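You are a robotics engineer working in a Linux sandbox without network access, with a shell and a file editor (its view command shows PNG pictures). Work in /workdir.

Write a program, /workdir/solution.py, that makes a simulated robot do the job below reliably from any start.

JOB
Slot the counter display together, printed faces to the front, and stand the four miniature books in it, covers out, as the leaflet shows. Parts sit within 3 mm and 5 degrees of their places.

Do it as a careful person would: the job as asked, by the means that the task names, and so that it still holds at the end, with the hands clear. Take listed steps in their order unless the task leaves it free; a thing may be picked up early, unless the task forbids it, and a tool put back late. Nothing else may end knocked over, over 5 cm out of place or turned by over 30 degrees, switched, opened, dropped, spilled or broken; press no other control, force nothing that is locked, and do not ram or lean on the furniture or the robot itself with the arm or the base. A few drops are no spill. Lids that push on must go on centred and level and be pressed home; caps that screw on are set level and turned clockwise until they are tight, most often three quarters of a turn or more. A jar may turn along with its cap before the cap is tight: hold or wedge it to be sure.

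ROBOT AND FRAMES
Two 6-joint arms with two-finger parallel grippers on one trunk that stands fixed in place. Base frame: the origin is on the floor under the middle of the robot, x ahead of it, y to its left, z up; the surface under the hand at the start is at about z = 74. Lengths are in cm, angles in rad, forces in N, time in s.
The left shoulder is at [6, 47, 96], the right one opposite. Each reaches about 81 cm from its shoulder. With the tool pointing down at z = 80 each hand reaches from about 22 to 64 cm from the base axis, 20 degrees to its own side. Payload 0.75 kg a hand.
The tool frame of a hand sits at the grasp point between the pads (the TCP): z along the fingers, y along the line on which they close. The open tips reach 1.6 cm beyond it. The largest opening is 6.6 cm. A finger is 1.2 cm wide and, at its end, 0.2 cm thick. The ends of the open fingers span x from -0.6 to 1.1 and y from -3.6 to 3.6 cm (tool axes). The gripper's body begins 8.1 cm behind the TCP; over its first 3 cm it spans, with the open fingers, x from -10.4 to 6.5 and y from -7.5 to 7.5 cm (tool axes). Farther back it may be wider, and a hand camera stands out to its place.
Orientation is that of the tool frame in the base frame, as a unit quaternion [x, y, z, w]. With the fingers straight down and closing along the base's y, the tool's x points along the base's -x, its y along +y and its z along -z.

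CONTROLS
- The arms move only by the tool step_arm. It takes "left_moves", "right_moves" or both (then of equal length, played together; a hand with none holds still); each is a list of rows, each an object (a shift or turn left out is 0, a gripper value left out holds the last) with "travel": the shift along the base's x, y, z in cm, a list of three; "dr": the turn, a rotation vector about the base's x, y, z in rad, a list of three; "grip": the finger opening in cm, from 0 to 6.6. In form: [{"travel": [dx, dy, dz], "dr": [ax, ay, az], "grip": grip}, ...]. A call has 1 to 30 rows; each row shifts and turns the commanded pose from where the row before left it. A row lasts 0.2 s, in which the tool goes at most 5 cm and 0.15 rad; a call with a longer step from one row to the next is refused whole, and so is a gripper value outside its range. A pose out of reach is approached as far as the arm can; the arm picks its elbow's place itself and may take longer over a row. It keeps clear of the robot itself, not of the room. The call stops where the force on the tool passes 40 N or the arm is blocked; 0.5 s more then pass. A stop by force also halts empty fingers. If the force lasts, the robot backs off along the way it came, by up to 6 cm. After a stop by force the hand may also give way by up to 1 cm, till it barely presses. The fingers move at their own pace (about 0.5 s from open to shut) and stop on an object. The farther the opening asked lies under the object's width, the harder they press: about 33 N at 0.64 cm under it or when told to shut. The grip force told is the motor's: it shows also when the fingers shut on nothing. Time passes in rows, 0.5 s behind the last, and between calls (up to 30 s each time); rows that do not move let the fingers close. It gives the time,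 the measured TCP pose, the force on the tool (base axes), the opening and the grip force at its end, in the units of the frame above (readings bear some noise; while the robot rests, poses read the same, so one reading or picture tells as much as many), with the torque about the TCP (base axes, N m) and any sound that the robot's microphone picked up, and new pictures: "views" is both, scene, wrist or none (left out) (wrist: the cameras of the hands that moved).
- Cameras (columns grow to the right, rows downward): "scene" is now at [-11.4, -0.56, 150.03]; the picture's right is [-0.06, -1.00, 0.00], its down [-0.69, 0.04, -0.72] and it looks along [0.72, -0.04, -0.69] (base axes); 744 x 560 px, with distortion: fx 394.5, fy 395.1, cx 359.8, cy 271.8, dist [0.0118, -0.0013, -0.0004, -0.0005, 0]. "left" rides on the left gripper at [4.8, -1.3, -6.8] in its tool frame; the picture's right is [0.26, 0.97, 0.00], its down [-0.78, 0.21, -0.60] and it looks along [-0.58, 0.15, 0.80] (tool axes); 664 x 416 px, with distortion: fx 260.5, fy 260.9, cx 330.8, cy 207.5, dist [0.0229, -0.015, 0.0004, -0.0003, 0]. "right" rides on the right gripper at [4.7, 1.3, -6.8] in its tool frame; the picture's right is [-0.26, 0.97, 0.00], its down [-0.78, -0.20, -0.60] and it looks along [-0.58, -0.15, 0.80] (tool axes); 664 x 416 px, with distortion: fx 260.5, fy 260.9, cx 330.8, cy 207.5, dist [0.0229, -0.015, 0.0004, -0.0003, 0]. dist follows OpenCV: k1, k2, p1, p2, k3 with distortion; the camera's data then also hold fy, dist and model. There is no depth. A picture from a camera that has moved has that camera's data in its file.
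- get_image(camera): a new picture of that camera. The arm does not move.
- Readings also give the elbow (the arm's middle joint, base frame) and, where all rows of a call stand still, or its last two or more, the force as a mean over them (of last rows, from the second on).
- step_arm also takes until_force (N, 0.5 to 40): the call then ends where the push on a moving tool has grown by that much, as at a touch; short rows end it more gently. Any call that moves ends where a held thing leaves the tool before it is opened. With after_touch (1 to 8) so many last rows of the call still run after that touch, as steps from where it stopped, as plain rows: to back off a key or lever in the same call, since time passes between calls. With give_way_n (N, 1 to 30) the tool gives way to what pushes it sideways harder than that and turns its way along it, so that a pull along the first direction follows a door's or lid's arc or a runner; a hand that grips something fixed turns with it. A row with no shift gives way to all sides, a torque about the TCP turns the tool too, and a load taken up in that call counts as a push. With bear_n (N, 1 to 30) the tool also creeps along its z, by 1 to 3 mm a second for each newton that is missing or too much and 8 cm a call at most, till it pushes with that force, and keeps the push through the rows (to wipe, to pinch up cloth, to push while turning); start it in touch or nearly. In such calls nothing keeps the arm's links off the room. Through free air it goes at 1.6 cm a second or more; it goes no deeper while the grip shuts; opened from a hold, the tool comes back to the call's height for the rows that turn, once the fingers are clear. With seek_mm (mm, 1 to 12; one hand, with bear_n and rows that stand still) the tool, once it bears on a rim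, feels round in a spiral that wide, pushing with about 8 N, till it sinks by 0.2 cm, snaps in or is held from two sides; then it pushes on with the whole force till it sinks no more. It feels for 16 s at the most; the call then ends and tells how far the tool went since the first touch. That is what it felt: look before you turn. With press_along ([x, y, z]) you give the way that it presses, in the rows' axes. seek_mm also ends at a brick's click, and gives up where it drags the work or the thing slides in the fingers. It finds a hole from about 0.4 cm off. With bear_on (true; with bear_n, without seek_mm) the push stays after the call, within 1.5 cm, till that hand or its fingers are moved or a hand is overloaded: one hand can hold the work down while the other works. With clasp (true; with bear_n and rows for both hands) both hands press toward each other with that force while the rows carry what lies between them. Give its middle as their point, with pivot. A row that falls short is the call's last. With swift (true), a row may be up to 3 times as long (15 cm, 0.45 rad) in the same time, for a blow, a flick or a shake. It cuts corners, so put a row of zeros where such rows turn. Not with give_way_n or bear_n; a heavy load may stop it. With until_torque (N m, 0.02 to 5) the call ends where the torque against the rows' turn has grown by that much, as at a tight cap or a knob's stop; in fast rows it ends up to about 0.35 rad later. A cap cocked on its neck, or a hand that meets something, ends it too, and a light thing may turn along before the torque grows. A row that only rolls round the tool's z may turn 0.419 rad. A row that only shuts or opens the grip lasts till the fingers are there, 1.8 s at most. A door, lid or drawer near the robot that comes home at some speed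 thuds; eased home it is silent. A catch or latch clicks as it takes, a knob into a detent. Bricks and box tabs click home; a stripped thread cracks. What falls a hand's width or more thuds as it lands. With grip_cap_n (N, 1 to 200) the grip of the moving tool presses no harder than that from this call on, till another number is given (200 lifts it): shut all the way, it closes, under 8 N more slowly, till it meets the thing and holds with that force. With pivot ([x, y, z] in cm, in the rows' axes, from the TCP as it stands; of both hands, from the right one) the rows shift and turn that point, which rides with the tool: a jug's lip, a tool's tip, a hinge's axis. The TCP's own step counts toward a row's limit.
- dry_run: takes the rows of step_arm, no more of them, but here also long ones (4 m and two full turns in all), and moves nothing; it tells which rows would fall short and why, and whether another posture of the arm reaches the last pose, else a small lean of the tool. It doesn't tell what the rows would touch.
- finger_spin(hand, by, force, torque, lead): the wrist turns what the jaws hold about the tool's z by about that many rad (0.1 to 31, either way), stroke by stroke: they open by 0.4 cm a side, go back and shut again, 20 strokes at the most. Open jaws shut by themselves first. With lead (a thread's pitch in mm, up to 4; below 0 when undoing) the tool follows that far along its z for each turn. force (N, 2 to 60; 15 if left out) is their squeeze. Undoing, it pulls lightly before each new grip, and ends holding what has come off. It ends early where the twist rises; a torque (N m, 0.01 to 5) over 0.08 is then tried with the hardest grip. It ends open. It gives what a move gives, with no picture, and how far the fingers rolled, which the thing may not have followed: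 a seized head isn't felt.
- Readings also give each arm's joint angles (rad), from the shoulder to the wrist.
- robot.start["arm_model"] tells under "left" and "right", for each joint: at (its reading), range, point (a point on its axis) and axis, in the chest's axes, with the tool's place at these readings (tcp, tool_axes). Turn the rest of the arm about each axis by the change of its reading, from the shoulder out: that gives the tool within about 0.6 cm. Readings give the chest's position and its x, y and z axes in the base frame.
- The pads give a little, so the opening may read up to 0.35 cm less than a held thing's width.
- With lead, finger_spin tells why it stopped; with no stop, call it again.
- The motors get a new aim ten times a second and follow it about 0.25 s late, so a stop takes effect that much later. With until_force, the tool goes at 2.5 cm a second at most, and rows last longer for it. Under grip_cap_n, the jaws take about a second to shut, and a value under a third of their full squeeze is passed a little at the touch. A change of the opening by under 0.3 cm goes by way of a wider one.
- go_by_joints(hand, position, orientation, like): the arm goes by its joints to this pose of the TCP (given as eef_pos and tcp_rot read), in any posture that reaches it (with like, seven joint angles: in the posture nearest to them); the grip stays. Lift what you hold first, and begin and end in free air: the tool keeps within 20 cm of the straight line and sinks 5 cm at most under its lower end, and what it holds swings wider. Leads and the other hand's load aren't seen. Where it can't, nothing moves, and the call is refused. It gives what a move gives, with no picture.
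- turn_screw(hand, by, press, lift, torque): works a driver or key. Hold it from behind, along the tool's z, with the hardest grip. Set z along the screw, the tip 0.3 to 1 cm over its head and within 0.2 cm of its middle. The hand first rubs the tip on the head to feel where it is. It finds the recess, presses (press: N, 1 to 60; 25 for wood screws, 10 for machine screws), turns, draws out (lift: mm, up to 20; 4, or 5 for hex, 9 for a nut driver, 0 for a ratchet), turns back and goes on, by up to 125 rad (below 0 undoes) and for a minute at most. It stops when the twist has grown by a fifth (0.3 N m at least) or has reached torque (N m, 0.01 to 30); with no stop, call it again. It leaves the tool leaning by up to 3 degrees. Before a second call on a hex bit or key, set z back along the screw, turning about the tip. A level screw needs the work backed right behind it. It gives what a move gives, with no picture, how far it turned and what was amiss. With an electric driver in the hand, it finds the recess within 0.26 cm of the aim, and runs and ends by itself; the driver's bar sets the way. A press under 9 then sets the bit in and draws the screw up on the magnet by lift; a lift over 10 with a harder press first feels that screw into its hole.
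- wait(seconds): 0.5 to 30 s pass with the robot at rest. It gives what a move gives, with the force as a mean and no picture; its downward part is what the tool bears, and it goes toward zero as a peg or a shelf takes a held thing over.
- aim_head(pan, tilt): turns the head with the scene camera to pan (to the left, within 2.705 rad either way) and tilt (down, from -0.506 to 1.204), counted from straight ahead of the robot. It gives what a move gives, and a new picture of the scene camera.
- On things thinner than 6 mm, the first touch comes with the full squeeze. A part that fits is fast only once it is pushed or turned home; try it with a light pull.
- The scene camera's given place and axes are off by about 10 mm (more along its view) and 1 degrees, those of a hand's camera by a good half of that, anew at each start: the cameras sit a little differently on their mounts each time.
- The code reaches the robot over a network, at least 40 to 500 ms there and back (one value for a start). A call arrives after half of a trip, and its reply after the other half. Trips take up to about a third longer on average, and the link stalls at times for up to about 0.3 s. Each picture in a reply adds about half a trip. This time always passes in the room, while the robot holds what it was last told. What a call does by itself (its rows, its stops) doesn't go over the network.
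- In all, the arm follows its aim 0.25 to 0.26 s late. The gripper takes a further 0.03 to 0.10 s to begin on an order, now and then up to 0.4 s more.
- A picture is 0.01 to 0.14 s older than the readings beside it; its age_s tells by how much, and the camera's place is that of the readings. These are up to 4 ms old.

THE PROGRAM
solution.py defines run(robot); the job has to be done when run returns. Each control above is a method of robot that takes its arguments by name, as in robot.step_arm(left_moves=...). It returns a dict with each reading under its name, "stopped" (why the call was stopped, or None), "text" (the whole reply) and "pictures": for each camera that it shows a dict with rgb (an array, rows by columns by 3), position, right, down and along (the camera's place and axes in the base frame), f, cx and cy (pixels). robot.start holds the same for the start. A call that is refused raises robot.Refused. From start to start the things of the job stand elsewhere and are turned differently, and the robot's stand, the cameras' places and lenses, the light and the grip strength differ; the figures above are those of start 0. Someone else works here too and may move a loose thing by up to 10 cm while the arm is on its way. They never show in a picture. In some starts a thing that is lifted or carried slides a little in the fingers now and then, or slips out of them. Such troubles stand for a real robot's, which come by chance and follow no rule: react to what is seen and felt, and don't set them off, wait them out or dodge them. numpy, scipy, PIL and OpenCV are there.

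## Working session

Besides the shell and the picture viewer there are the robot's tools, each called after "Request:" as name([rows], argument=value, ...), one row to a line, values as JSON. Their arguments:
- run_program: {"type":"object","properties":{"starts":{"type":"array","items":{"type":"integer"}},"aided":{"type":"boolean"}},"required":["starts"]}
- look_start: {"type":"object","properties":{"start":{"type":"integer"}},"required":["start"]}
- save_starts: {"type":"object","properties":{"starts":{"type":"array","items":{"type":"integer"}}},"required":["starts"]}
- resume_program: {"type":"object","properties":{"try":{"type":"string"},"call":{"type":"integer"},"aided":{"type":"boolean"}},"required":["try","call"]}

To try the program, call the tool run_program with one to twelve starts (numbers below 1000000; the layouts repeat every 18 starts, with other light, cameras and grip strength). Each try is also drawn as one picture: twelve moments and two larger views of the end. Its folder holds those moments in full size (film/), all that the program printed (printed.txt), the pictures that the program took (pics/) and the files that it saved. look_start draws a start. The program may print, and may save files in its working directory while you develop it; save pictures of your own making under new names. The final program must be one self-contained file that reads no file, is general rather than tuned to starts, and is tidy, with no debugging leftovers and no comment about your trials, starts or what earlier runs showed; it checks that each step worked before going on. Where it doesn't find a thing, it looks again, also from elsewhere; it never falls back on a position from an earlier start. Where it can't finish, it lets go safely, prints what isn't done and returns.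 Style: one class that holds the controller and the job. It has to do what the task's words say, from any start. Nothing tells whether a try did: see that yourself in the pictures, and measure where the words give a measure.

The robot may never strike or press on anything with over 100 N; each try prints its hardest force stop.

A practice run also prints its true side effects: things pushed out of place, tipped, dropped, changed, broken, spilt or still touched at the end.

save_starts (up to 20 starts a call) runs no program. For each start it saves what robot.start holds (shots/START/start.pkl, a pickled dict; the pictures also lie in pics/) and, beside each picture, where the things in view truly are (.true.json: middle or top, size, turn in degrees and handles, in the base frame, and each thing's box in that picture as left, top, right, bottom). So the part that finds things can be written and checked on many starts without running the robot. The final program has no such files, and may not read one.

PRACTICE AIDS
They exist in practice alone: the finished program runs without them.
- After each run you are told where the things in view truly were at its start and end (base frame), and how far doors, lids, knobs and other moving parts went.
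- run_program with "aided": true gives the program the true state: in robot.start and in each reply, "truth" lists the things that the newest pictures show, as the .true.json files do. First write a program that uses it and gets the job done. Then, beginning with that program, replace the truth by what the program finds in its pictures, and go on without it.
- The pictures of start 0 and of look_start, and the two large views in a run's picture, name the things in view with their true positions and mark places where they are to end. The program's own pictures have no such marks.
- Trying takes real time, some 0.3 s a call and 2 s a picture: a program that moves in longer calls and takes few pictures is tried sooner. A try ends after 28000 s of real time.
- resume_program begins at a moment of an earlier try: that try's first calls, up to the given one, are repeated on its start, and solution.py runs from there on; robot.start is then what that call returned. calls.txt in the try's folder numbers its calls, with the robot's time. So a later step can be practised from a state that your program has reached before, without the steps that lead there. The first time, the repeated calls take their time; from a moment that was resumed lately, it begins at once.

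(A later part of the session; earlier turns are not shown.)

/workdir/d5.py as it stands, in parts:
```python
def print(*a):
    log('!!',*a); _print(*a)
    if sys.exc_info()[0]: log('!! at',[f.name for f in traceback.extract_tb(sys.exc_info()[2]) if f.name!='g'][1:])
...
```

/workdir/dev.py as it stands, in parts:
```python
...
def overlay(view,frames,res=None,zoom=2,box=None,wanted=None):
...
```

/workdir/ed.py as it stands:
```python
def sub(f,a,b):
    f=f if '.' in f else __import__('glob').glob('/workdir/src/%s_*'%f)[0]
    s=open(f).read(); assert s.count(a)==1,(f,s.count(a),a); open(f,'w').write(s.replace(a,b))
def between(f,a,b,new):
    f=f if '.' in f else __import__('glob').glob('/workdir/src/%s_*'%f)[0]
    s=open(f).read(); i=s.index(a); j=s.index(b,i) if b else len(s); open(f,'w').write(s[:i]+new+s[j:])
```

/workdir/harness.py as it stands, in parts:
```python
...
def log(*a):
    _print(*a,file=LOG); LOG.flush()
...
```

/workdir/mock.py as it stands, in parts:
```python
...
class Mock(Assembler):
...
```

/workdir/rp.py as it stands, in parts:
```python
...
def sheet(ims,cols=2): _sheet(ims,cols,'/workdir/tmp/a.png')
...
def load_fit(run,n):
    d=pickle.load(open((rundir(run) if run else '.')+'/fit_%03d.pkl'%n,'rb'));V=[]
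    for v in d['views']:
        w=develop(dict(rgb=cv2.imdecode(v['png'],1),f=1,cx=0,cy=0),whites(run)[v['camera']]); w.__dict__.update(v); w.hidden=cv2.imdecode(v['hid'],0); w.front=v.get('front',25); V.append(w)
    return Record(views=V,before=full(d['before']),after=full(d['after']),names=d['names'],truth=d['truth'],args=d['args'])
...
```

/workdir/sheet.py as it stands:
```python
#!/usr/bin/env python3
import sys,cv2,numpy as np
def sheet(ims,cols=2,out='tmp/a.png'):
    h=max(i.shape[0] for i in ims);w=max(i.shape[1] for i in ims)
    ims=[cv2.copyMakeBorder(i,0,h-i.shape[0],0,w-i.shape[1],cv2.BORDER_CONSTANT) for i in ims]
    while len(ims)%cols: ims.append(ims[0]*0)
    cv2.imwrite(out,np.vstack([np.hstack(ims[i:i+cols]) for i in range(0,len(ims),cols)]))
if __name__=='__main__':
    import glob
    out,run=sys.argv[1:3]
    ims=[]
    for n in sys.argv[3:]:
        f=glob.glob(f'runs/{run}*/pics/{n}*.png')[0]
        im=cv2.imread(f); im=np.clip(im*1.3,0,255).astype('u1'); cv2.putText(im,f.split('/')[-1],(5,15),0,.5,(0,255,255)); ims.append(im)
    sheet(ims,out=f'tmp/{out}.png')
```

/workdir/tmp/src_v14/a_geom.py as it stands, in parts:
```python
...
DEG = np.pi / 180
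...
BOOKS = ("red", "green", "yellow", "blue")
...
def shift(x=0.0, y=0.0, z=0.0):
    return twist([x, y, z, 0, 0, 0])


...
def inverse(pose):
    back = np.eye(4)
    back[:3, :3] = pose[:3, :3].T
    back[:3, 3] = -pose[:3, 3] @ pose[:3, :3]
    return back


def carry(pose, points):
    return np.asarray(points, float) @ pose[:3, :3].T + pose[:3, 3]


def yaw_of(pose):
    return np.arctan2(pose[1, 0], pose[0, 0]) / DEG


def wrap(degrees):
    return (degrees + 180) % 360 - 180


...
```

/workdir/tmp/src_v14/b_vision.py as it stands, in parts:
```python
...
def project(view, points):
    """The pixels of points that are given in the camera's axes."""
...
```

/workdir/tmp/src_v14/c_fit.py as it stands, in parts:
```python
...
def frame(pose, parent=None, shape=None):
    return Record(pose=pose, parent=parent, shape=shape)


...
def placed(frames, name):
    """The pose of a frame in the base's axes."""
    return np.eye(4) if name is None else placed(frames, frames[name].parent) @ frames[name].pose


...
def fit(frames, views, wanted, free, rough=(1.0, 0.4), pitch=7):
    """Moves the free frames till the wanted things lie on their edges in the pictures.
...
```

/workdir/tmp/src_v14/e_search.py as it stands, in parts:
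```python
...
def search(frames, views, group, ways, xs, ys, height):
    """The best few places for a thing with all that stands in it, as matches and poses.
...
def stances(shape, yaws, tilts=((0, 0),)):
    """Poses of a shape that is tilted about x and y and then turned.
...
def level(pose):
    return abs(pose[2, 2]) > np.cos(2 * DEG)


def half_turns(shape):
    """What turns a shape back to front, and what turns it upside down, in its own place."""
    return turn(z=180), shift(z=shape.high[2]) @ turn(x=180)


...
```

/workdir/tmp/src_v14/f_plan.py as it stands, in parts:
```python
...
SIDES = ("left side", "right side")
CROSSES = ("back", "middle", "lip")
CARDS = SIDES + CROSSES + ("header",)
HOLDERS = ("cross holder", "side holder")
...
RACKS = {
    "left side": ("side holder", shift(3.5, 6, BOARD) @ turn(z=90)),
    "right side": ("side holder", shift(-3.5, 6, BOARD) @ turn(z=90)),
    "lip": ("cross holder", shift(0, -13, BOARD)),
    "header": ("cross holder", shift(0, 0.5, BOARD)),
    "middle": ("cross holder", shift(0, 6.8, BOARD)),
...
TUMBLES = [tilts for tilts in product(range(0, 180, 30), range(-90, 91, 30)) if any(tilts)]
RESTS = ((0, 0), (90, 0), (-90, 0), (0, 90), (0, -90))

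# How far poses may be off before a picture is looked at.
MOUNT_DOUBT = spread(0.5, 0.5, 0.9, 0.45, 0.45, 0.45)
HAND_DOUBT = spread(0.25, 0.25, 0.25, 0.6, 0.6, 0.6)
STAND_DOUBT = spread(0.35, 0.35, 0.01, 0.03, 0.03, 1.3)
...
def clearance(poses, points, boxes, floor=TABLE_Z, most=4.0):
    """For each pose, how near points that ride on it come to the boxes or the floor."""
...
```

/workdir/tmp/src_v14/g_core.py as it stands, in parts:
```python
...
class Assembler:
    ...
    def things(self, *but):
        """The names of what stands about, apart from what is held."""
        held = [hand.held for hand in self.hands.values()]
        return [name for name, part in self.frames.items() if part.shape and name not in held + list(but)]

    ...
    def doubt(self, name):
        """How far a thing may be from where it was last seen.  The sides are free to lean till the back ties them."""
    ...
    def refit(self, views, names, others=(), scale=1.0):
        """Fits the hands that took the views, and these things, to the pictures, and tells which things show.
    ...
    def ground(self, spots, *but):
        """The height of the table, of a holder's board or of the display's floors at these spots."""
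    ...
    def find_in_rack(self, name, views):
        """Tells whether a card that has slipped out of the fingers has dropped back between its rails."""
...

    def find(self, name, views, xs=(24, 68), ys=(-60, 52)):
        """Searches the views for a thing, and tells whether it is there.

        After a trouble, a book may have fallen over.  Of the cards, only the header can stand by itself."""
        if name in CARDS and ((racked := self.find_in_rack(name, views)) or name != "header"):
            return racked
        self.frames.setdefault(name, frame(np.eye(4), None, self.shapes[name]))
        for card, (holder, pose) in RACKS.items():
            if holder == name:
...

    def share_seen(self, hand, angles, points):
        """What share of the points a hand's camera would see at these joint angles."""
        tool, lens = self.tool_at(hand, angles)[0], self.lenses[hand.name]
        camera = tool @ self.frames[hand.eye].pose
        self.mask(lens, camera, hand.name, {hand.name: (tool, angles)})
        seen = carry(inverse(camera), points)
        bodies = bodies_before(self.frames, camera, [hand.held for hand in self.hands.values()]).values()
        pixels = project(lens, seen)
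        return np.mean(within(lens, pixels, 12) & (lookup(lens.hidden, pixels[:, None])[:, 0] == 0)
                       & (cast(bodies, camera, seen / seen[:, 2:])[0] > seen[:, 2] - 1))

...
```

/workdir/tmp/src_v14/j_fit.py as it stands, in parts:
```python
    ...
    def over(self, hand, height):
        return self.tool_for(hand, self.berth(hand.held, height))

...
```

```bash
cd /workdir && grep -l "left the tool" runs/*/printed.txt | while read f; do echo $f $(tail -1 $f | cut -c1-80); grep -B12 "left the tool" $(dirname $f)/log.txt 2>/dev/null | grep -E "TAKE" | tail -1; done; ls runs | wc -l; cat rp.py
```

```text
runs/023_start39/printed.txt The display is assembled and the books are in it.
[437 921s] TAKE red cost 0.3 tilt 0
runs/026_start68/printed.txt Not in place: left side, right side, step, back, middle, lip, header, red, green
runs/026_start69/printed.txt The display is assembled and the books are in it.
runs/026_start79/printed.txt Not in place: lip, header, red, green, yellow, blue
[258 467s] TAKE lip cost 2.1 tilt 0
runs/027_start83/printed.txt The display is assembled and the books are in it.
[345 808s] TAKE red cost 0.7 tilt 35
runs/028_start100/printed.txt Not in place: left side, right side, step, back, middle, lip, header, red, green
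[26 70s] TAKE left side cost 1.2 tilt 30
runs/028_start104/printed.txt Not in place: left side, right side, step, back, middle, lip, header, red, green
runs/029_start114/printed.txt Not in place: green, blue
[391 891s] TAKE green cost 1.5 tilt 35
runs/029_start120/printed.txt Not in place: red, green, yellow, blue
[300 726s] TAKE red cost 0.8 tilt 35
runs/029_start123/printed.txt The display is assembled and the books are in it.
[444 989s] TAKE red cost 2.1 tilt 25
runs/031_start129/printed.txt The display is assembled and the books are in it.
runs/033_start153/printed.txt The display is assembled and the books are in it.
runs/033_start155/printed.txt The display is assembled and the books are in it.
runs/033_start157/printed.txt The display is assembled and the books are in it.
runs/033_start158/printed.txt Not in place: middle, lip, header, red, green, yellow, blue
runs/033_start159/printed.txt The display is assembled and the books are in it.
runs/034_start171/printed.txt RuntimeError('the left arm was stopped: stopped in row 4 (left hand): the held t
runs/035_start183/printed.txt The display is assembled and the books are in it.
runs/037_start194/printed.txt Not in place: middle, lip, header, red, green, yellow, blue
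191
"""offline tools: replay of recorded replies, and viewing of saved fits"""
import glob,os,sys,pickle,json,time
os.makedirs('/workdir/tmp/rp',exist_ok=True); sys.path.insert(0,'/workdir'); os.chdir('/workdir/tmp/rp')
exec(''.join(open(f).read() for f in sorted(glob.glob('/workdir/src/[a-y]_*.py')))+'\n'+open('/workdir/harness.py').read())
from sheet import sheet as _sheet
SH=make_shapes()
def sheet(ims,cols=2): _sheet(ims,cols,'/workdir/tmp/a.png')
def rundir(run): return glob.glob('/workdir/runs/%s'%(run if 'start' in run else run+'_*'))[0]
def records(run):
    f=open(rundir(run)+'/rec.pkl','rb');out=[]
    while True:
        try: k,kw,r=pickle.load(f)
        except EOFError: return out
        out.append((k,kw,r))
def unpack(r):
    return dict(r,pictures={c:dict(p,rgb=cv2.imdecode(p['rgb'],1)) for c,p in r['pictures'].items()})
class Replay:
    Refused=type('Refused',(Exception,),{})
    def __init__(s,run): s.rec=records(run); s.start=unpack(s.rec[0][2]); s.i=0
    def __getattr__(s,k):
        def g(**kw):
            s.i+=1
            if k=='get_image' and kw['camera']=='scene' and s.i<14 and s.rec[s.i+1][1]==kw: s.i+=1
            if s.i>=len(s.rec) or s.rec[s.i][0]!=k: raise EOFError('replay ends at %d %s'%(s.i,k))
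            return unpack(s.rec[s.i][2])
        return g
def full(fr): return {k:frame(p.pose.copy(),p.parent,SH[k] if p.shape else None) for k,p in fr.items()}
WH={}
def whites(run):
    if run not in WH:
        d=pickle.load(open(rundir(run)+'/fit_001.pkl','rb')); WH[run]={}
        for v in d['views']:
            c=placed(d['before'],v['camera'])
            WH[run][v['camera']]=table_white(dict(rgb=cv2.imdecode(v['png'],1),f=v['focal'][0],cx=v['centre'][0],cy=v['centre'][1],position=c[:3,3],right=c[:3,0],down=c[:3,1],along=c[:3,2]))
    return WH[run]
def load_fit(run,n):
    d=pickle.load(open((rundir(run) if run else '.')+'/fit_%03d.pkl'%n,'rb'));V=[]
    for v in d['views']:
        w=develop(dict(rgb=cv2.imdecode(v['png'],1),f=1,cx=0,cy=0),whites(run)[v['camera']]); w.__dict__.update(v); w.hidden=cv2.imdecode(v['hid'],0); w.front=v.get('front',25); V.append(w)
    return Record(views=V,before=full(d['before']),after=full(d['after']),names=d['names'],truth=d['truth'],args=d['args'])
def overlay(view,frames,zoom=1.5,box=None,wanted=None,dots=True):
    im=np.clip(view.rgb[...,::-1]*1.3,0,255).astype('u1')
    im[view.hidden>0]=im[view.hidden>0]*0.7+np.array([50,0,0])
    wanted=wanted or [n for n in frames if frames[n].shape]
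    s=measure(frames,view,wanted,{},np.zeros((0,0)),5)
    if s:
        cam=placed(frames,view.camera)
        s.edges=finger_edges(view,inverse(frames[view.camera].pose),wanted[0]) if wanted[0] in HANDS else visible_edges(view,cam,bodies_before(frames,cam),wanted,5)
    if box=='auto' and s:
        px=project(view,s.edges.points); box=(*np.maximum(px.min(0)-15,0).astype(int),*np.minimum(px.max(0)+15,view.size).astype(int))
    x0,y0,x1,y1=box if box not in(None,'auto') else (0,0,*view.size)
    if zoom>20: zoom=zoom/max(x1-x0,1.3*(y1-y0))
    im=cv2.resize(im[y0:y1,x0:x1],None,fx=zoom,fy=zoom,interpolation=cv2.INTER_CUBIC)
    if s and dots:
        px=(project(view,s.edges.points)-[x0,y0]+.5)*zoom-.5
        f=(s.worth*(np.abs(s.places)<1.3)).max(1)
        for p,w in zip(px,f):
            cv2.circle(im,tuple(np.round(p*16).astype(int)),14,(0,255,0) if w>.3 else (0,255,255) if w>.1 else (0,0,255),-1,shift=4,lineType=cv2.LINE_AA)
    return im
if __name__=='__main__':
    run=sys.argv[1]; ims=[]
    for a in sys.argv[2:]:
        f=load_fit(run,int(a.strip('bnz')))
        ims+=[overlay(v,f.before if 'b' in a else f.after,750,'auto',f.names[:1] if 'z' in a else None,'n' not in a) for v in f.views]
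    sheet(ims,min(2,len(ims)))
```

```bash
cd /workdir && cat > t82.py <<'E'
from rp import *
import re
def cases():
    out=[]
    for f in sorted(glob.glob('/workdir/runs/034_*/log.txt')):
        for l in open(f):
            m=re.search(r'LANDED (\D+) (\d+) (.*)',l)
            if m:
                t=max(eval(m[3])[:2 if m[1]=='left side' else 1],key=lambda t:t[2]); out.append((f.split('/')[-2],m[1],int(m[2]),t))
    return out
if __name__=='__main__':
    ims=[]
    for run,n,k,t in cases():
        F=load_fit(run,k)
        for v in (F.views[0],F.views[1 if n in SIDES else 2]):
            c=carry(inverse(placed(F.after,v.camera)),[t[0]]); p=project(v,c)[0]; r=14*v.focal[0]/c[0,2]
            M=np.array([[100/r,0,100-p[0]*100/r],[0,100/r,100-p[1]*100/r]])
            im=cv2.warpAffine(np.clip(v.rgb[...,::-1]*1.2,0,255).astype('u1'),M,(200,200),flags=cv2.INTER_CUBIC); cv2.putText(im,str(len(ims)//2),(3,14),0,.5,(0,255,255)); ims.append(im)
    sheet(ims,8)
E
python3 t82.py; cat src/b_vision.py; sed -n 1,30p src/a_geom.py; sed -n 68,92p src/a_geom.py
```

```text
# ---------------------------------------------------------------- pictures

def colours_of(logs):
    """Brightness, redness and blueness, from the logarithms of red, green and blue."""
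    return cv2.transform(logs, np.array([[1 / 3, 1 / 3, 1 / 3], [1, -1, 0], [-0.5, -0.5, 1]], np.float32))


def develop(picture, white):
    """A picture with its lens data, and its colours in the terms of PAINTS.

    Burnt-out highlights are taken for white."""
    rgb = picture["rgb"].astype(np.float32)
    logs = np.log(rgb / np.float32(white) + 0.02)
    logs = np.where(rgb >= 253, logs.max(2, keepdims=True), logs)
    return Record(rgb=rgb, colours=colours_of(logs), size=np.array(rgb.shape[1::-1]),
                  focal=np.array([picture["f"], picture.get("fy", picture["f"])]),
                  centre=np.array([picture["cx"], picture["cy"]]),
                  dist=np.array(picture.get("dist", np.zeros(5)), float), maps={})


def table_white(picture):
    """The red, green and blue of the table's top in a picture."""
    view = develop(picture, 255)
    pixels = project(view, carry(inverse(camera_pose(picture)), corners(range(34, 68), range(-55, 56), [TABLE_Z])))
    spots = lookup(cv2.blur(view.rgb, (5, 5)), pixels[within(view, pixels, 5), None])
    logs, sound = np.log(spots[:, 0] + 1), spots.max((1, 2)) < 251
    if sound.sum() < 100:
        raise RuntimeError("the table is not to be seen")
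    colours = colours_of(logs[:, None])[:, 0]
    grey = bright = sound & (colours[:, 0] >= np.percentile(colours[sound, 0], 55))
    for reach in (0.2, 0.1, 0.05):
        apart = np.hypot(*(colours[:, 1:] - np.median(colours[grey, 1:], 0)).T)
        grey = bright & (apart <= max(reach, np.percentile(apart[bright], 10)))
    return np.exp(np.percentile(colours[grey | ~sound, 0], 50) + np.median(logs[grey] - colours[grey, :1], 0))


def camera_pose(picture):
    pose = np.eye(4)
    axes = np.array([picture["right"], picture["down"], picture["along"]], float).T
    pose[:3, :3] = Rotation.from_matrix(axes).as_matrix()
    pose[:3, 3] = picture["position"]
    return pose


def project(view, points):
    """The pixels of points that are given in the camera's axes."""
    flat = points[..., :2] / np.maximum(points[..., 2:], 0.05)
    x, y = flat[..., 0], flat[..., 1]
    square = np.minimum(x * x + y * y, 3.0)
    k1, k2, p1, p2 = view.dist[:4]
    bent = flat * (1 + square * (k1 + k2 * square))[..., None]
    bent[..., 0] += 2 * p1 * np.clip(x * y, -2, 2) + p2 * (square + 2 * np.minimum(x * x, 3))
    bent[..., 1] += 2 * p2 * np.clip(x * y, -2, 2) + p1 * (square + 2 * np.minimum(y * y, 3))
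    return bent * view.focal + view.centre


def within(view, pixels, margin):
    return np.all((pixels > margin) & (pixels < view.size - 1 - margin), axis=-1)


def lookup(image, pixels):
    pixels = pixels.astype(np.float32)
    return cv2.remap(image, pixels[..., 0], pixels[..., 1], cv2.INTER_LINEAR, borderMode=cv2.BORDER_REPLICATE)


def hull_mask(view, hulls):
    """Where convex things, given by their corners in the camera's axes, show."""
    mask = np.zeros(view.size[::-1], np.uint8)
    steps = np.linspace(0, 1, 9)[:, None, None, None]
    for hull in hulls:
        if hull[:, 2].min() < 1:
            hull = (hull[:, None] * steps + hull[None] * (1 - steps)).reshape(-1, 3)
        hull = hull[hull[:, 2] > 0.4]
        if len(hull) > 2:
            outline = cv2.convexHull(np.round(project(view, hull)).astype(np.int32))
            cv2.fillConvexPoly(mask, outline, 1)
    return mask


def table_front(view, camera):
    """The x of the table's near edge, where the picture first becomes as light and grey as the table's top."""
    xs, ys = np.arange(18, 44, 0.25), np.arange(-45, 46, 1.5)
    pixels = project(view, carry(inverse(camera), corners(xs, ys, [TABLE_Z]))).reshape(len(xs), len(ys), 2)
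    colours = lookup(view.colours, pixels)
    top = np.mean((colours[..., 0] > -0.25) & (np.linalg.norm(colours[..., 1:], axis=2) < 0.08), axis=1)
    if top.max() < 0.25:
        raise RuntimeError("the table is not to be seen")
    return xs[np.argmax(top > 0.5 * top.max())]


def cast(bodies, camera, rays, front=0.0):
    """The depth and the expected colour of what rays (x, y, 1) meet first.

    bodies are pairs of a shape and its pose in the camera's axes.  The table begins at x = front."""
    up = camera[2, :3]
    slope = rays @ up
    depth = np.where(slope < -1e-3, (TABLE_Z - camera[2, 3]) / np.minimum(slope, -1e-3), 1e4)
    spot = camera[:2, 3] + depth[:, None] * (rays @ camera[:2, :3].T)
    on_table = (spot[:, 0] > front) & (spot[:, 0] < 90) & (np.abs(spot[:, 1]) < 70)
    colour = np.where(on_table[:, None], PAINTS["table"], PAINTS["room"])
    for shape, pose in bodies:
        quads, normals = carry(pose, shape.quads), shape.normals @ pose[:3, :3].T
        offsets = np.einsum("fi,fi->f", quads[:, 0], normals)
        facing = np.flatnonzero((offsets < 0) & (quads[..., 2].max(1) > 0))
        chosen = np.arange(len(rays))
        if len(facing) and quads[..., 2].min() > 0.1:
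            flat = (quads[..., :2] / quads[..., 2:]).reshape(-1, 2)
            chosen = np.flatnonzero(np.all((rays[:, :2] >= flat.min(0)) & (rays[:, :2] <= flat.max(0)), 1))
        if not len(facing) or not len(chosen):
            continue
        quads = quads[facing]
        walls = np.cross(np.roll(quads, -1, 1), quads).transpose(1, 2, 0)
        ray, face = np.nonzero((rays[chosen] @ walls).min(0) >= 0)
        ray, face = chosen[ray], facing[face]
        far = offsets[face] / np.minimum(np.einsum("ni,ni->n", rays[ray], normals[face]), -1e-9)
        order = np.argsort(-far)
        order = order[far[order] < depth[ray[order]]]
        ray, face = ray[order], face[order]
        depth[ray] = far[order]
        colour[ray] = shape.paints[face]
        colour[ray, 0] -= SHADE * (1 - np.maximum(normals[face] @ up, -0.3))
    return depth, colour


def image_normals(view, points, ways):
    """The normals of edges in the picture, and their pixels for each cm."""
    run = (ways[:, :2] - points[:, :2] / points[:, 2:] * ways[:, 2:]) / points[:, 2:] * view.focal[0]
    pace = np.linalg.norm(run, axis=1) + 1e-6
    return np.c_[run[:, 1], -run[:, 0]] / pace[:, None], pace


def visible_edges(view, camera, bodies, wanted, pitch):
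    """Points on the edges of the wanted bodies that the camera should see.

    They lie about pitch pixels apart and come with the colours that are to be
    expected before and behind the edge."""
    found = []
    for number, name in enumerate(wanted):
        shape, pose = bodies[name]
        points = carry(pose, shape.points)
        normal, pace = image_normals(view, points, shape.ways @ pose[:3, :3].T)
        stride = 2 ** np.clip(np.round(np.log2(pitch / (pace * SPACING))), 0, np.where(shape.printed, 2, 6))
        legible = points @ pose[:3, 1] / (points ** 2).sum(1) * view.focal[0] > 2.5 * view.aside
        keep = ((shape.order % stride == 0) & (legible | ~shape.printed) & (points[:, 2] > 2)
                & within(view, project(view, points), 3))
        found.append([column[keep] for column in (np.full(len(keep), name), shape.line + 1000 * number,
                                                  points, normal, shape.printed)])
    name, line, points, normal, printed = columns = [np.concatenate(column) for column in zip(*found)]
    if len(name):
        keep = lookup(view.hidden, project(view, points)[:, None])[:, 0] == 0
        keep &= cast(bodies.values(), camera, points / points[:, 2:])[0] > points[:, 2] - 0.03
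        name, line, points, normal, printed = (column[keep] for column in columns)
    rays, beside = points / points[:, 2:], np.c_[normal, np.zeros(len(name))] * view.aside / view.focal[0]
    colours = cast(bodies.values(), camera, np.vstack([rays - beside, rays + beside]), view.front)[1]
    before, behind = np.split(colours, 2)
    for owner in np.unique(name[printed]):
        dots = printed & (name == owner)
        behind[dots], before[dots] = (tone(paint, 0) for paint in bodies[owner][0].dot_paints)
    keep = np.linalg.norm((behind - before) * [LIGHT, 1, 1], axis=1) > 0.08
    return Record(name=name[keep], line=line[keep], points=points[keep], normal=normal[keep],
                  before=before[keep], behind=behind[keep])


def edge_scores(view, edges, pixels):
    """How well the picture shows each expected edge at pixels along its normal."""
    weights = np.array([LIGHT, 1, 1], np.float32)
    along_edge = edges.normal[:, None, ::-1] * [1.0, -1.0]
    line = sum(lookup(view.colours, pixels + step * along_edge) for step in (-1, 0, 1)) / 3 * weights
    line = cv2.blur(line, (3, 1))
    before, behind = line[:, :-8], line[:, 8:]
    want_before, want_behind = ((side * weights).astype(np.float32)[:, None] for side in (edges.before, edges.behind))
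    want, rise = want_behind - want_before, behind - before
    size = np.linalg.norm(want, axis=2)
    along = np.maximum((rise * want).sum(2) / size, 0)
    agree = along / (np.linalg.norm(rise, axis=2) + 0.01)
    off = np.array([before - want_before, behind - want_behind])
    off[..., 0] -= np.clip(off[..., 0].mean(0), -1.3 * LIGHT, 0)
    misfit = (off ** 2).sum((0, 3)) / (0.1 + 0.25 * size) ** 2
    score = np.tanh(along / (0.05 + 0.3 * size)) * agree ** 2 / (1 + (misfit / 3) ** 2)
    return score * (lookup(view.hidden, pixels[:, 4:-4]) == 0)


def finger_edges(view, tool, hand):
    """Points on the outline of the camera's own fingers, with outward normals."""
    points, ways, inner, line = finger_shape(view.gap)
    points = carry(tool, points)
    normal, _ = image_normals(view, points, ways @ tool[:3, :3].T)
    outward = project(view, points) - project(view, carry(tool, inner))
    normal *= np.sign((outward * normal).sum(1))[:, None]
    return Record(name=np.full(len(points), hand), line=line, points=points, normal=normal)


def finger_scores(view, edges, pixels):
    """How well a black finger ends at pixels along each normal."""
    line = cv2.blur(lookup(view.colours, pixels), (3, 1))
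    before, behind = line[:, :-8], line[:, 8:]
    black = (before[..., 0] < -0.9) & (np.linalg.norm(before[..., 1:], axis=2) < 0.3)
    return black * np.tanh(np.maximum(behind[..., 0] - np.maximum(before[..., 0], -1.7), 0) / 0.6)


def edge_peaks(view, pixels, steps, score):
    """The places where the colour changes most steeply, with their scores."""
    raw = cv2.blur(lookup(view.rgb, pixels), (3, 1))
    steep = np.linalg.norm(raw[:, 5:-3] - raw[:, 3:-5], axis=2)
    left, middle, right = steep[:, :-2], steep[:, 1:-1], steep[:, 2:]
    fine = 0.5 * (left - right) / np.minimum(left - 2 * middle + right, -1e-3)
    places = steps[1:-1] + (steps[1] - steps[0]) * np.clip(fine, -0.5, 0.5)
    worth = score[:, 1:-1] * (middle > left) * (middle >= right) * middle / (middle + 2)
    best = np.argsort(-worth, axis=1)[:, :4]
    return np.take_along_axis(places, best, 1), np.take_along_axis(worth, best, 1)


def edge_pull(view, camera, points, normal):
    """Pixels along the normal for each cm that points move along the base's axes."""
    sideways = normal * view.focal / points[:, 2:]
    inward = -(sideways * points[:, :2]).sum(1) / points[:, 2]
    return np.c_[sideways, inward] @ camera[:3, :3].T
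"""Slots the counter display together and stands the four books in it.

Lengths are in cm.  A pose is a 4 x 4 matrix.  A part's own axes have x to the
right, y to the back and z up, with the origin under the middle of its foot.
"""
from collections import Counter
from contextlib import suppress
from itertools import product
from types import SimpleNamespace as Record

import cv2
import numpy as np
from scipy.sparse.csgraph import dijkstra
from scipy.spatial.transform import Rotation

TABLE_Z = 74.0
BOARD = 0.8
SPACING = 0.15
DEG = np.pi / 180
HANDS = ("left", "right")
BOOKS = ("red", "green", "yellow", "blue")


# ---------------------------------------------------------------- poses

def shift(x=0.0, y=0.0, z=0.0):
    return twist([x, y, z, 0, 0, 0])


def turn(x=0.0, y=0.0, z=0.0):


# ---------------------------------------------------------------- shapes

# Log brightness (facing up), redness and blueness, relative to the table.
PAINTS = {
    "table": (0.0, 0.0, 0.0), "room": (-0.6, 0.0, 0.0),
    "plinth": (-0.57, 0.16, 0.31), "bevel": (-0.75, 0.16, 0.31), "slot": (-1.3, 0.15, 0.3),
    "violet": (-0.2, 0.25, 0.25), "pink": (0.05, 0.37, 0.17), "teal": (-0.33, -0.54, 0.28),
    "gold": (-0.17, 0.22, -0.95), "wood": (-0.78, 0.25, -0.35), "rim": (0.05, 0.12, 0.08),
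    "step": (0.2, 0.04, 0.1), "clip": (0.05, 0.03, -0.02), "pages": (0.13, 0.07, -0.16),
    "plain": (0.25, 0.04, -0.03), "dot": (0.1, 0.05, -0.05), "spot": (-0.25, 0.15, 0.3),
    "red": (-0.82, 0.92, -0.65), "green": (-0.5, -0.38, -0.15),
    "yellow": (-0.25, 0.18, -1.1), "blue": (-0.55, -0.29, 0.55),
}
SHADE = 0.55
LIGHT = 0.35


def tone(paint, up):
    """The colour to expect of a face whose normal has this upward part."""
    return np.array(PAINTS[paint]) - [SHADE * (1 - max(up, -0.3)), 0, 0]


def prism(outline, front, back, paints):
```

View /workdir/tmp/a.png

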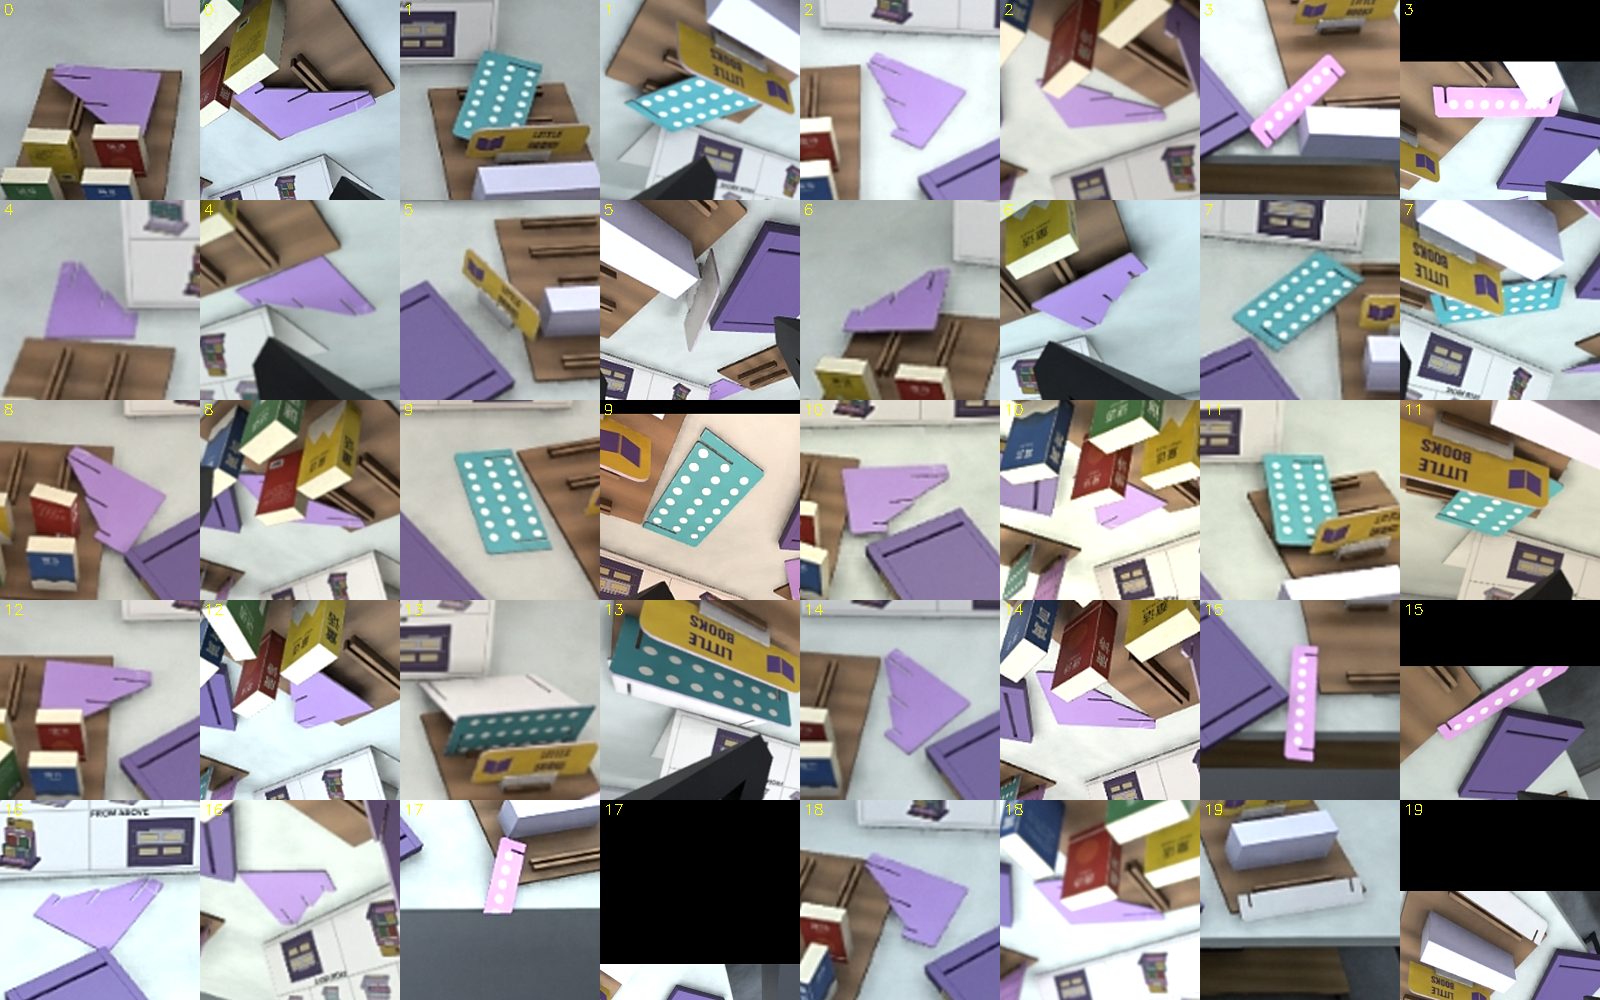

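```bash
cd /workdir && cat ed.py && PYTHONPATH=. python3 - <<'E'
from ed import *
between('g','    def find(self','    def share_seen','''    def ways_to_rest(self, name):
        """Sets of stances in which a thing is searched for.  After a trouble, it may have fallen over."""
        shape, group = self.shapes[name], self.group(name)
        if name in HOLDERS:
            return [stances(shape, range(-130, -49, 5))]
        kinds = [stances(shape, range(0, 180 if group in (["plinth"], ["step"]) else 360, 12))]
        if name in CARDS:
            return kinds * (name == "header") + [stances(shape, range(0, 360, 12), tilts) for tilts in SPRAWLS]
        return kinds + [stances(shape, range(0, 360, 20), TUMBLES)] * bool(name in BOOKS and self.setbacks)

    def find(self, name, views, xs=(22, 72), ys=(-60, 52)):
        """Searches the views for a thing, and tells whether it is there."""
        if name in CARDS and self.find_in_rack(name, views):
            return True
        self.frames.setdefault(name, frame(np.eye(4), None, self.shapes[name]))
        for card, (holder, pose) in RACKS.items():
            if holder == name:
                self.frames.setdefault(card, frame(pose, holder, self.shapes[card]))
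        group, shape = self.group(name), self.shapes[name]
        found = [entry for ways in self.ways_to_rest(name)
                 for entry in search(self.frames, views, group, ways, xs, ys, lambda spots: self.ground(spots, name))]
        if name in CROSSES + ("header",):
            found += [(match, pose @ np.matmul(*half_turns(shape))) for match, pose in found]
        boxes = self.boxes([other for other in self.things(*group) if other in RACKS and other not in self.done])
        books = self.boxes([other for other in self.things(name) if other in BOOKS and name in BOOKS])
        first, best = {part: self.frames[part].pose for part in group}, (0.55, None)
        for match, pose in found:
            room = min(clearance(shift(z=0.5) @ pose, shape.rim, boxes), clearance(pose, shape.boxes.mean(1), books))
            if room < 0 or match < 0.6 * max(entry[0] for entry in found):
                continue
            self.frames[name].pose = pose
            free = {part: self.doubt(part) * (2.5 if part == name else 1) for part in group}
            free[name][2:5] *= not level(pose)
            result = fit(self.frames, views, group, free)
            merit = result.share[name] + 0.5 * match - 0.1 * (not level(pose))
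            if result.count[name] >= 8 and merit > best[0]:
                best = merit, {part: self.frames[part].pose for part in group}
            for part in group:
                self.frames[part].pose = first[part]
        for part, pose in (best[1] or {}).items():
            self.frames[part].pose = pose
        if name in self.votes and len(group) == 1 and best[1]:
            self.votes[name] = np.array([0, 9.0 * level(self.pose(name))])
        return best[1] is not None

''')
sub('f','''RESTS = ((0, 0), (90, 0), (-90, 0), (0, 90), (0, -90))
''','''RESTS = ((0, 0), (90, 0), (-90, 0), (0, 90), (0, -90))

# The tilts in which a fallen card is searched for: lying, and leaning.
SPRAWLS = (RESTS[1:3], [*product((-140, -115, -65, -40, 40, 65, 115, 140), [0]), *product((-90, 90), (-25, 25))])
''')
E
grep -n "def share_seen" -B3 src/g_core.py
cat > t83.py <<'E'
from mock import *
from t82 import cases
from multiprocessing import Pool
def state(run,n,k):
    m=Mock(int(run.split('start')[1])%18); F=load_fit(run,k); m.frames=F.after; m.setbacks=1; m.front=F.views[0].front
    return m,F
def one(c):
    i,(run,n,k,t)=c; m,F=state(run,n,k); t0=time.time()
    ok=m.find(n,F.views)
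    r=m.refit(F.views,[n],m.things(n)) if ok else None
    mid=m.pose(n)@shift(z=m.shapes[n].high[2]/2); hold=RACKS[n][0]
    th=[x for x in F.truth if NAMES.get(x['name'])==hold][0]; off=(m.pose(hold)[:3,3]-th['centre'])*[1,1,0]
    msg='%d %s %s %s err %s yaw %.0f/%.0f tilt %.0f/%.0f %.1fs'%(i,n,m.frames[n].parent,r and '%d/%.2f best %.2f %s'%(r.count[n],r.share[n],r.best[n],n in r.shown),(mid[:3,3]-t[0]-off).round(1),wrap(yaw_of(mid)),t[1],np.arccos(mid[2,2])/DEG,t[2],time.time()-t0)
    pickle.dump({k:frame(p.pose,p.parent,bool(p.shape)) for k,p in m.frames.items()},open('/workdir/tmp/fall_%d.pkl'%i,'wb'))
    return msg,overlay(F.views[0],m.frames,300,'auto',[n])
if __name__=='__main__':
    C=[c for c in enumerate(cases()) if len(sys.argv)<2 or str(c[0]) in sys.argv[1:]]
    R=Pool(4).map(one,C,1)
    for r in R: print(r[0])
    sheet([r[1] for r in R],5)
E
nproc; OMP_NUM_THREADS=1 python3 t83.py
```

```text
def sub(f,a,b):
    f=f if '.' in f else __import__('glob').glob('/workdir/src/%s_*'%f)[0]
    s=open(f).read(); assert s.count(a)==1,(f,s.count(a),a); open(f,'w').write(s.replace(a,b))
def between(f,a,b,new):
    f=f if '.' in f else __import__('glob').glob('/workdir/src/%s_*'%f)[0]
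    s=open(f).read(); i=s.index(a); j=s.index(b,i) if b else len(s); open(f,'w').write(s[:i]+new+s[j:])
455-            self.votes[name] = np.array([0, 9.0 * level(self.pose(name))])
456-        return best[1] is not None
457-
458:    def share_seen(self, hand, angles, points):
2
0 right side None 135/0.83 best 0.92 True err [-0.1  0.   0.1] yaw -7/150 tilt 90/90 7.1s
1 middle None 30/0.37 best 0.28 False err [13.4 25.2  1.1] yaw -101/-22 tilt 140/90 6.8s
2 left side None 163/0.95 best 1.00 True err [0.1 0.1 0.1] yaw -29/15 tilt 90/90 6.6s
3 lip None None err [164.3  23.1 -73.8] yaw 0/-46 tilt 0/69 8.6s
4 right side None 149/0.84 best 0.89 True err [0.  0.2 0.2] yaw 91/-91 tilt 91/90 6.8s
5 header None None err [155.   16.2 -74. ] yaw 0/-145 tilt 0/0 7.2s
6 right side None 179/0.59 best 0.79 True err [-0.8  1.  -0. ] yaw -172/4 tilt 87/101 6.6s
7 middle None 37/0.38 best 0.28 False err [12.  14.3  3.6] yaw -80/-44 tilt 136/92 7.8s
8 right side None 151/0.89 best 0.92 True err [0.1 0.1 0.1] yaw -29/-110 tilt 81/81 7.5s
9 middle None 164/0.93 best 0.97 True err [0. 0. 0.] yaw 7/7 tilt 91/90 7.5s
10 left side None 149/0.81 best 0.86 True err [ 0.2 -0.1  0.1] yaw 7/80 tilt 94/93 7.9s
11 middle None 44/0.57 best 0.38 True err [ 9.5 21.4  2.6] yaw -112/-4 tilt 141/90 7.4s
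12 right side None 142/0.84 best 0.85 True err [ 0.1 -0.  -0. ] yaw 2/91 tilt 101/101 7.7s
13 back None 67/0.45 best 0.50 False err [11.2 23.9  4.1] yaw -80/-83 tilt 144/64 8.0s
14 left side None 107/0.69 best 0.78 True err [-2.5 -0.2 -0. ] yaw -130/136 tilt 91/90 7.7s
15 lip None 14/0.51 best 0.16 True err [38.  26.1  1.3] yaw 94/-11 tilt 40/98 8.7s
16 left side None 151/0.93 best 1.00 True err [ 0.2 -0.1  0.1] yaw -125/-117 tilt 90/90 8.1s
17 lip None 12/0.44 best 0.17 False err [49.4 24.4  1.2] yaw -126/-22 tilt 140/85 9.0s
18 right side None 158/0.90 best 0.93 True err [-0.  -0.2  0.1] yaw -23/-102 tilt 85/85 8.0s
19 lip None 27/0.62 best 0.33 True err [32.4 29.1  2.8] yaw 180/-80 tilt 84/128 6.1s
```

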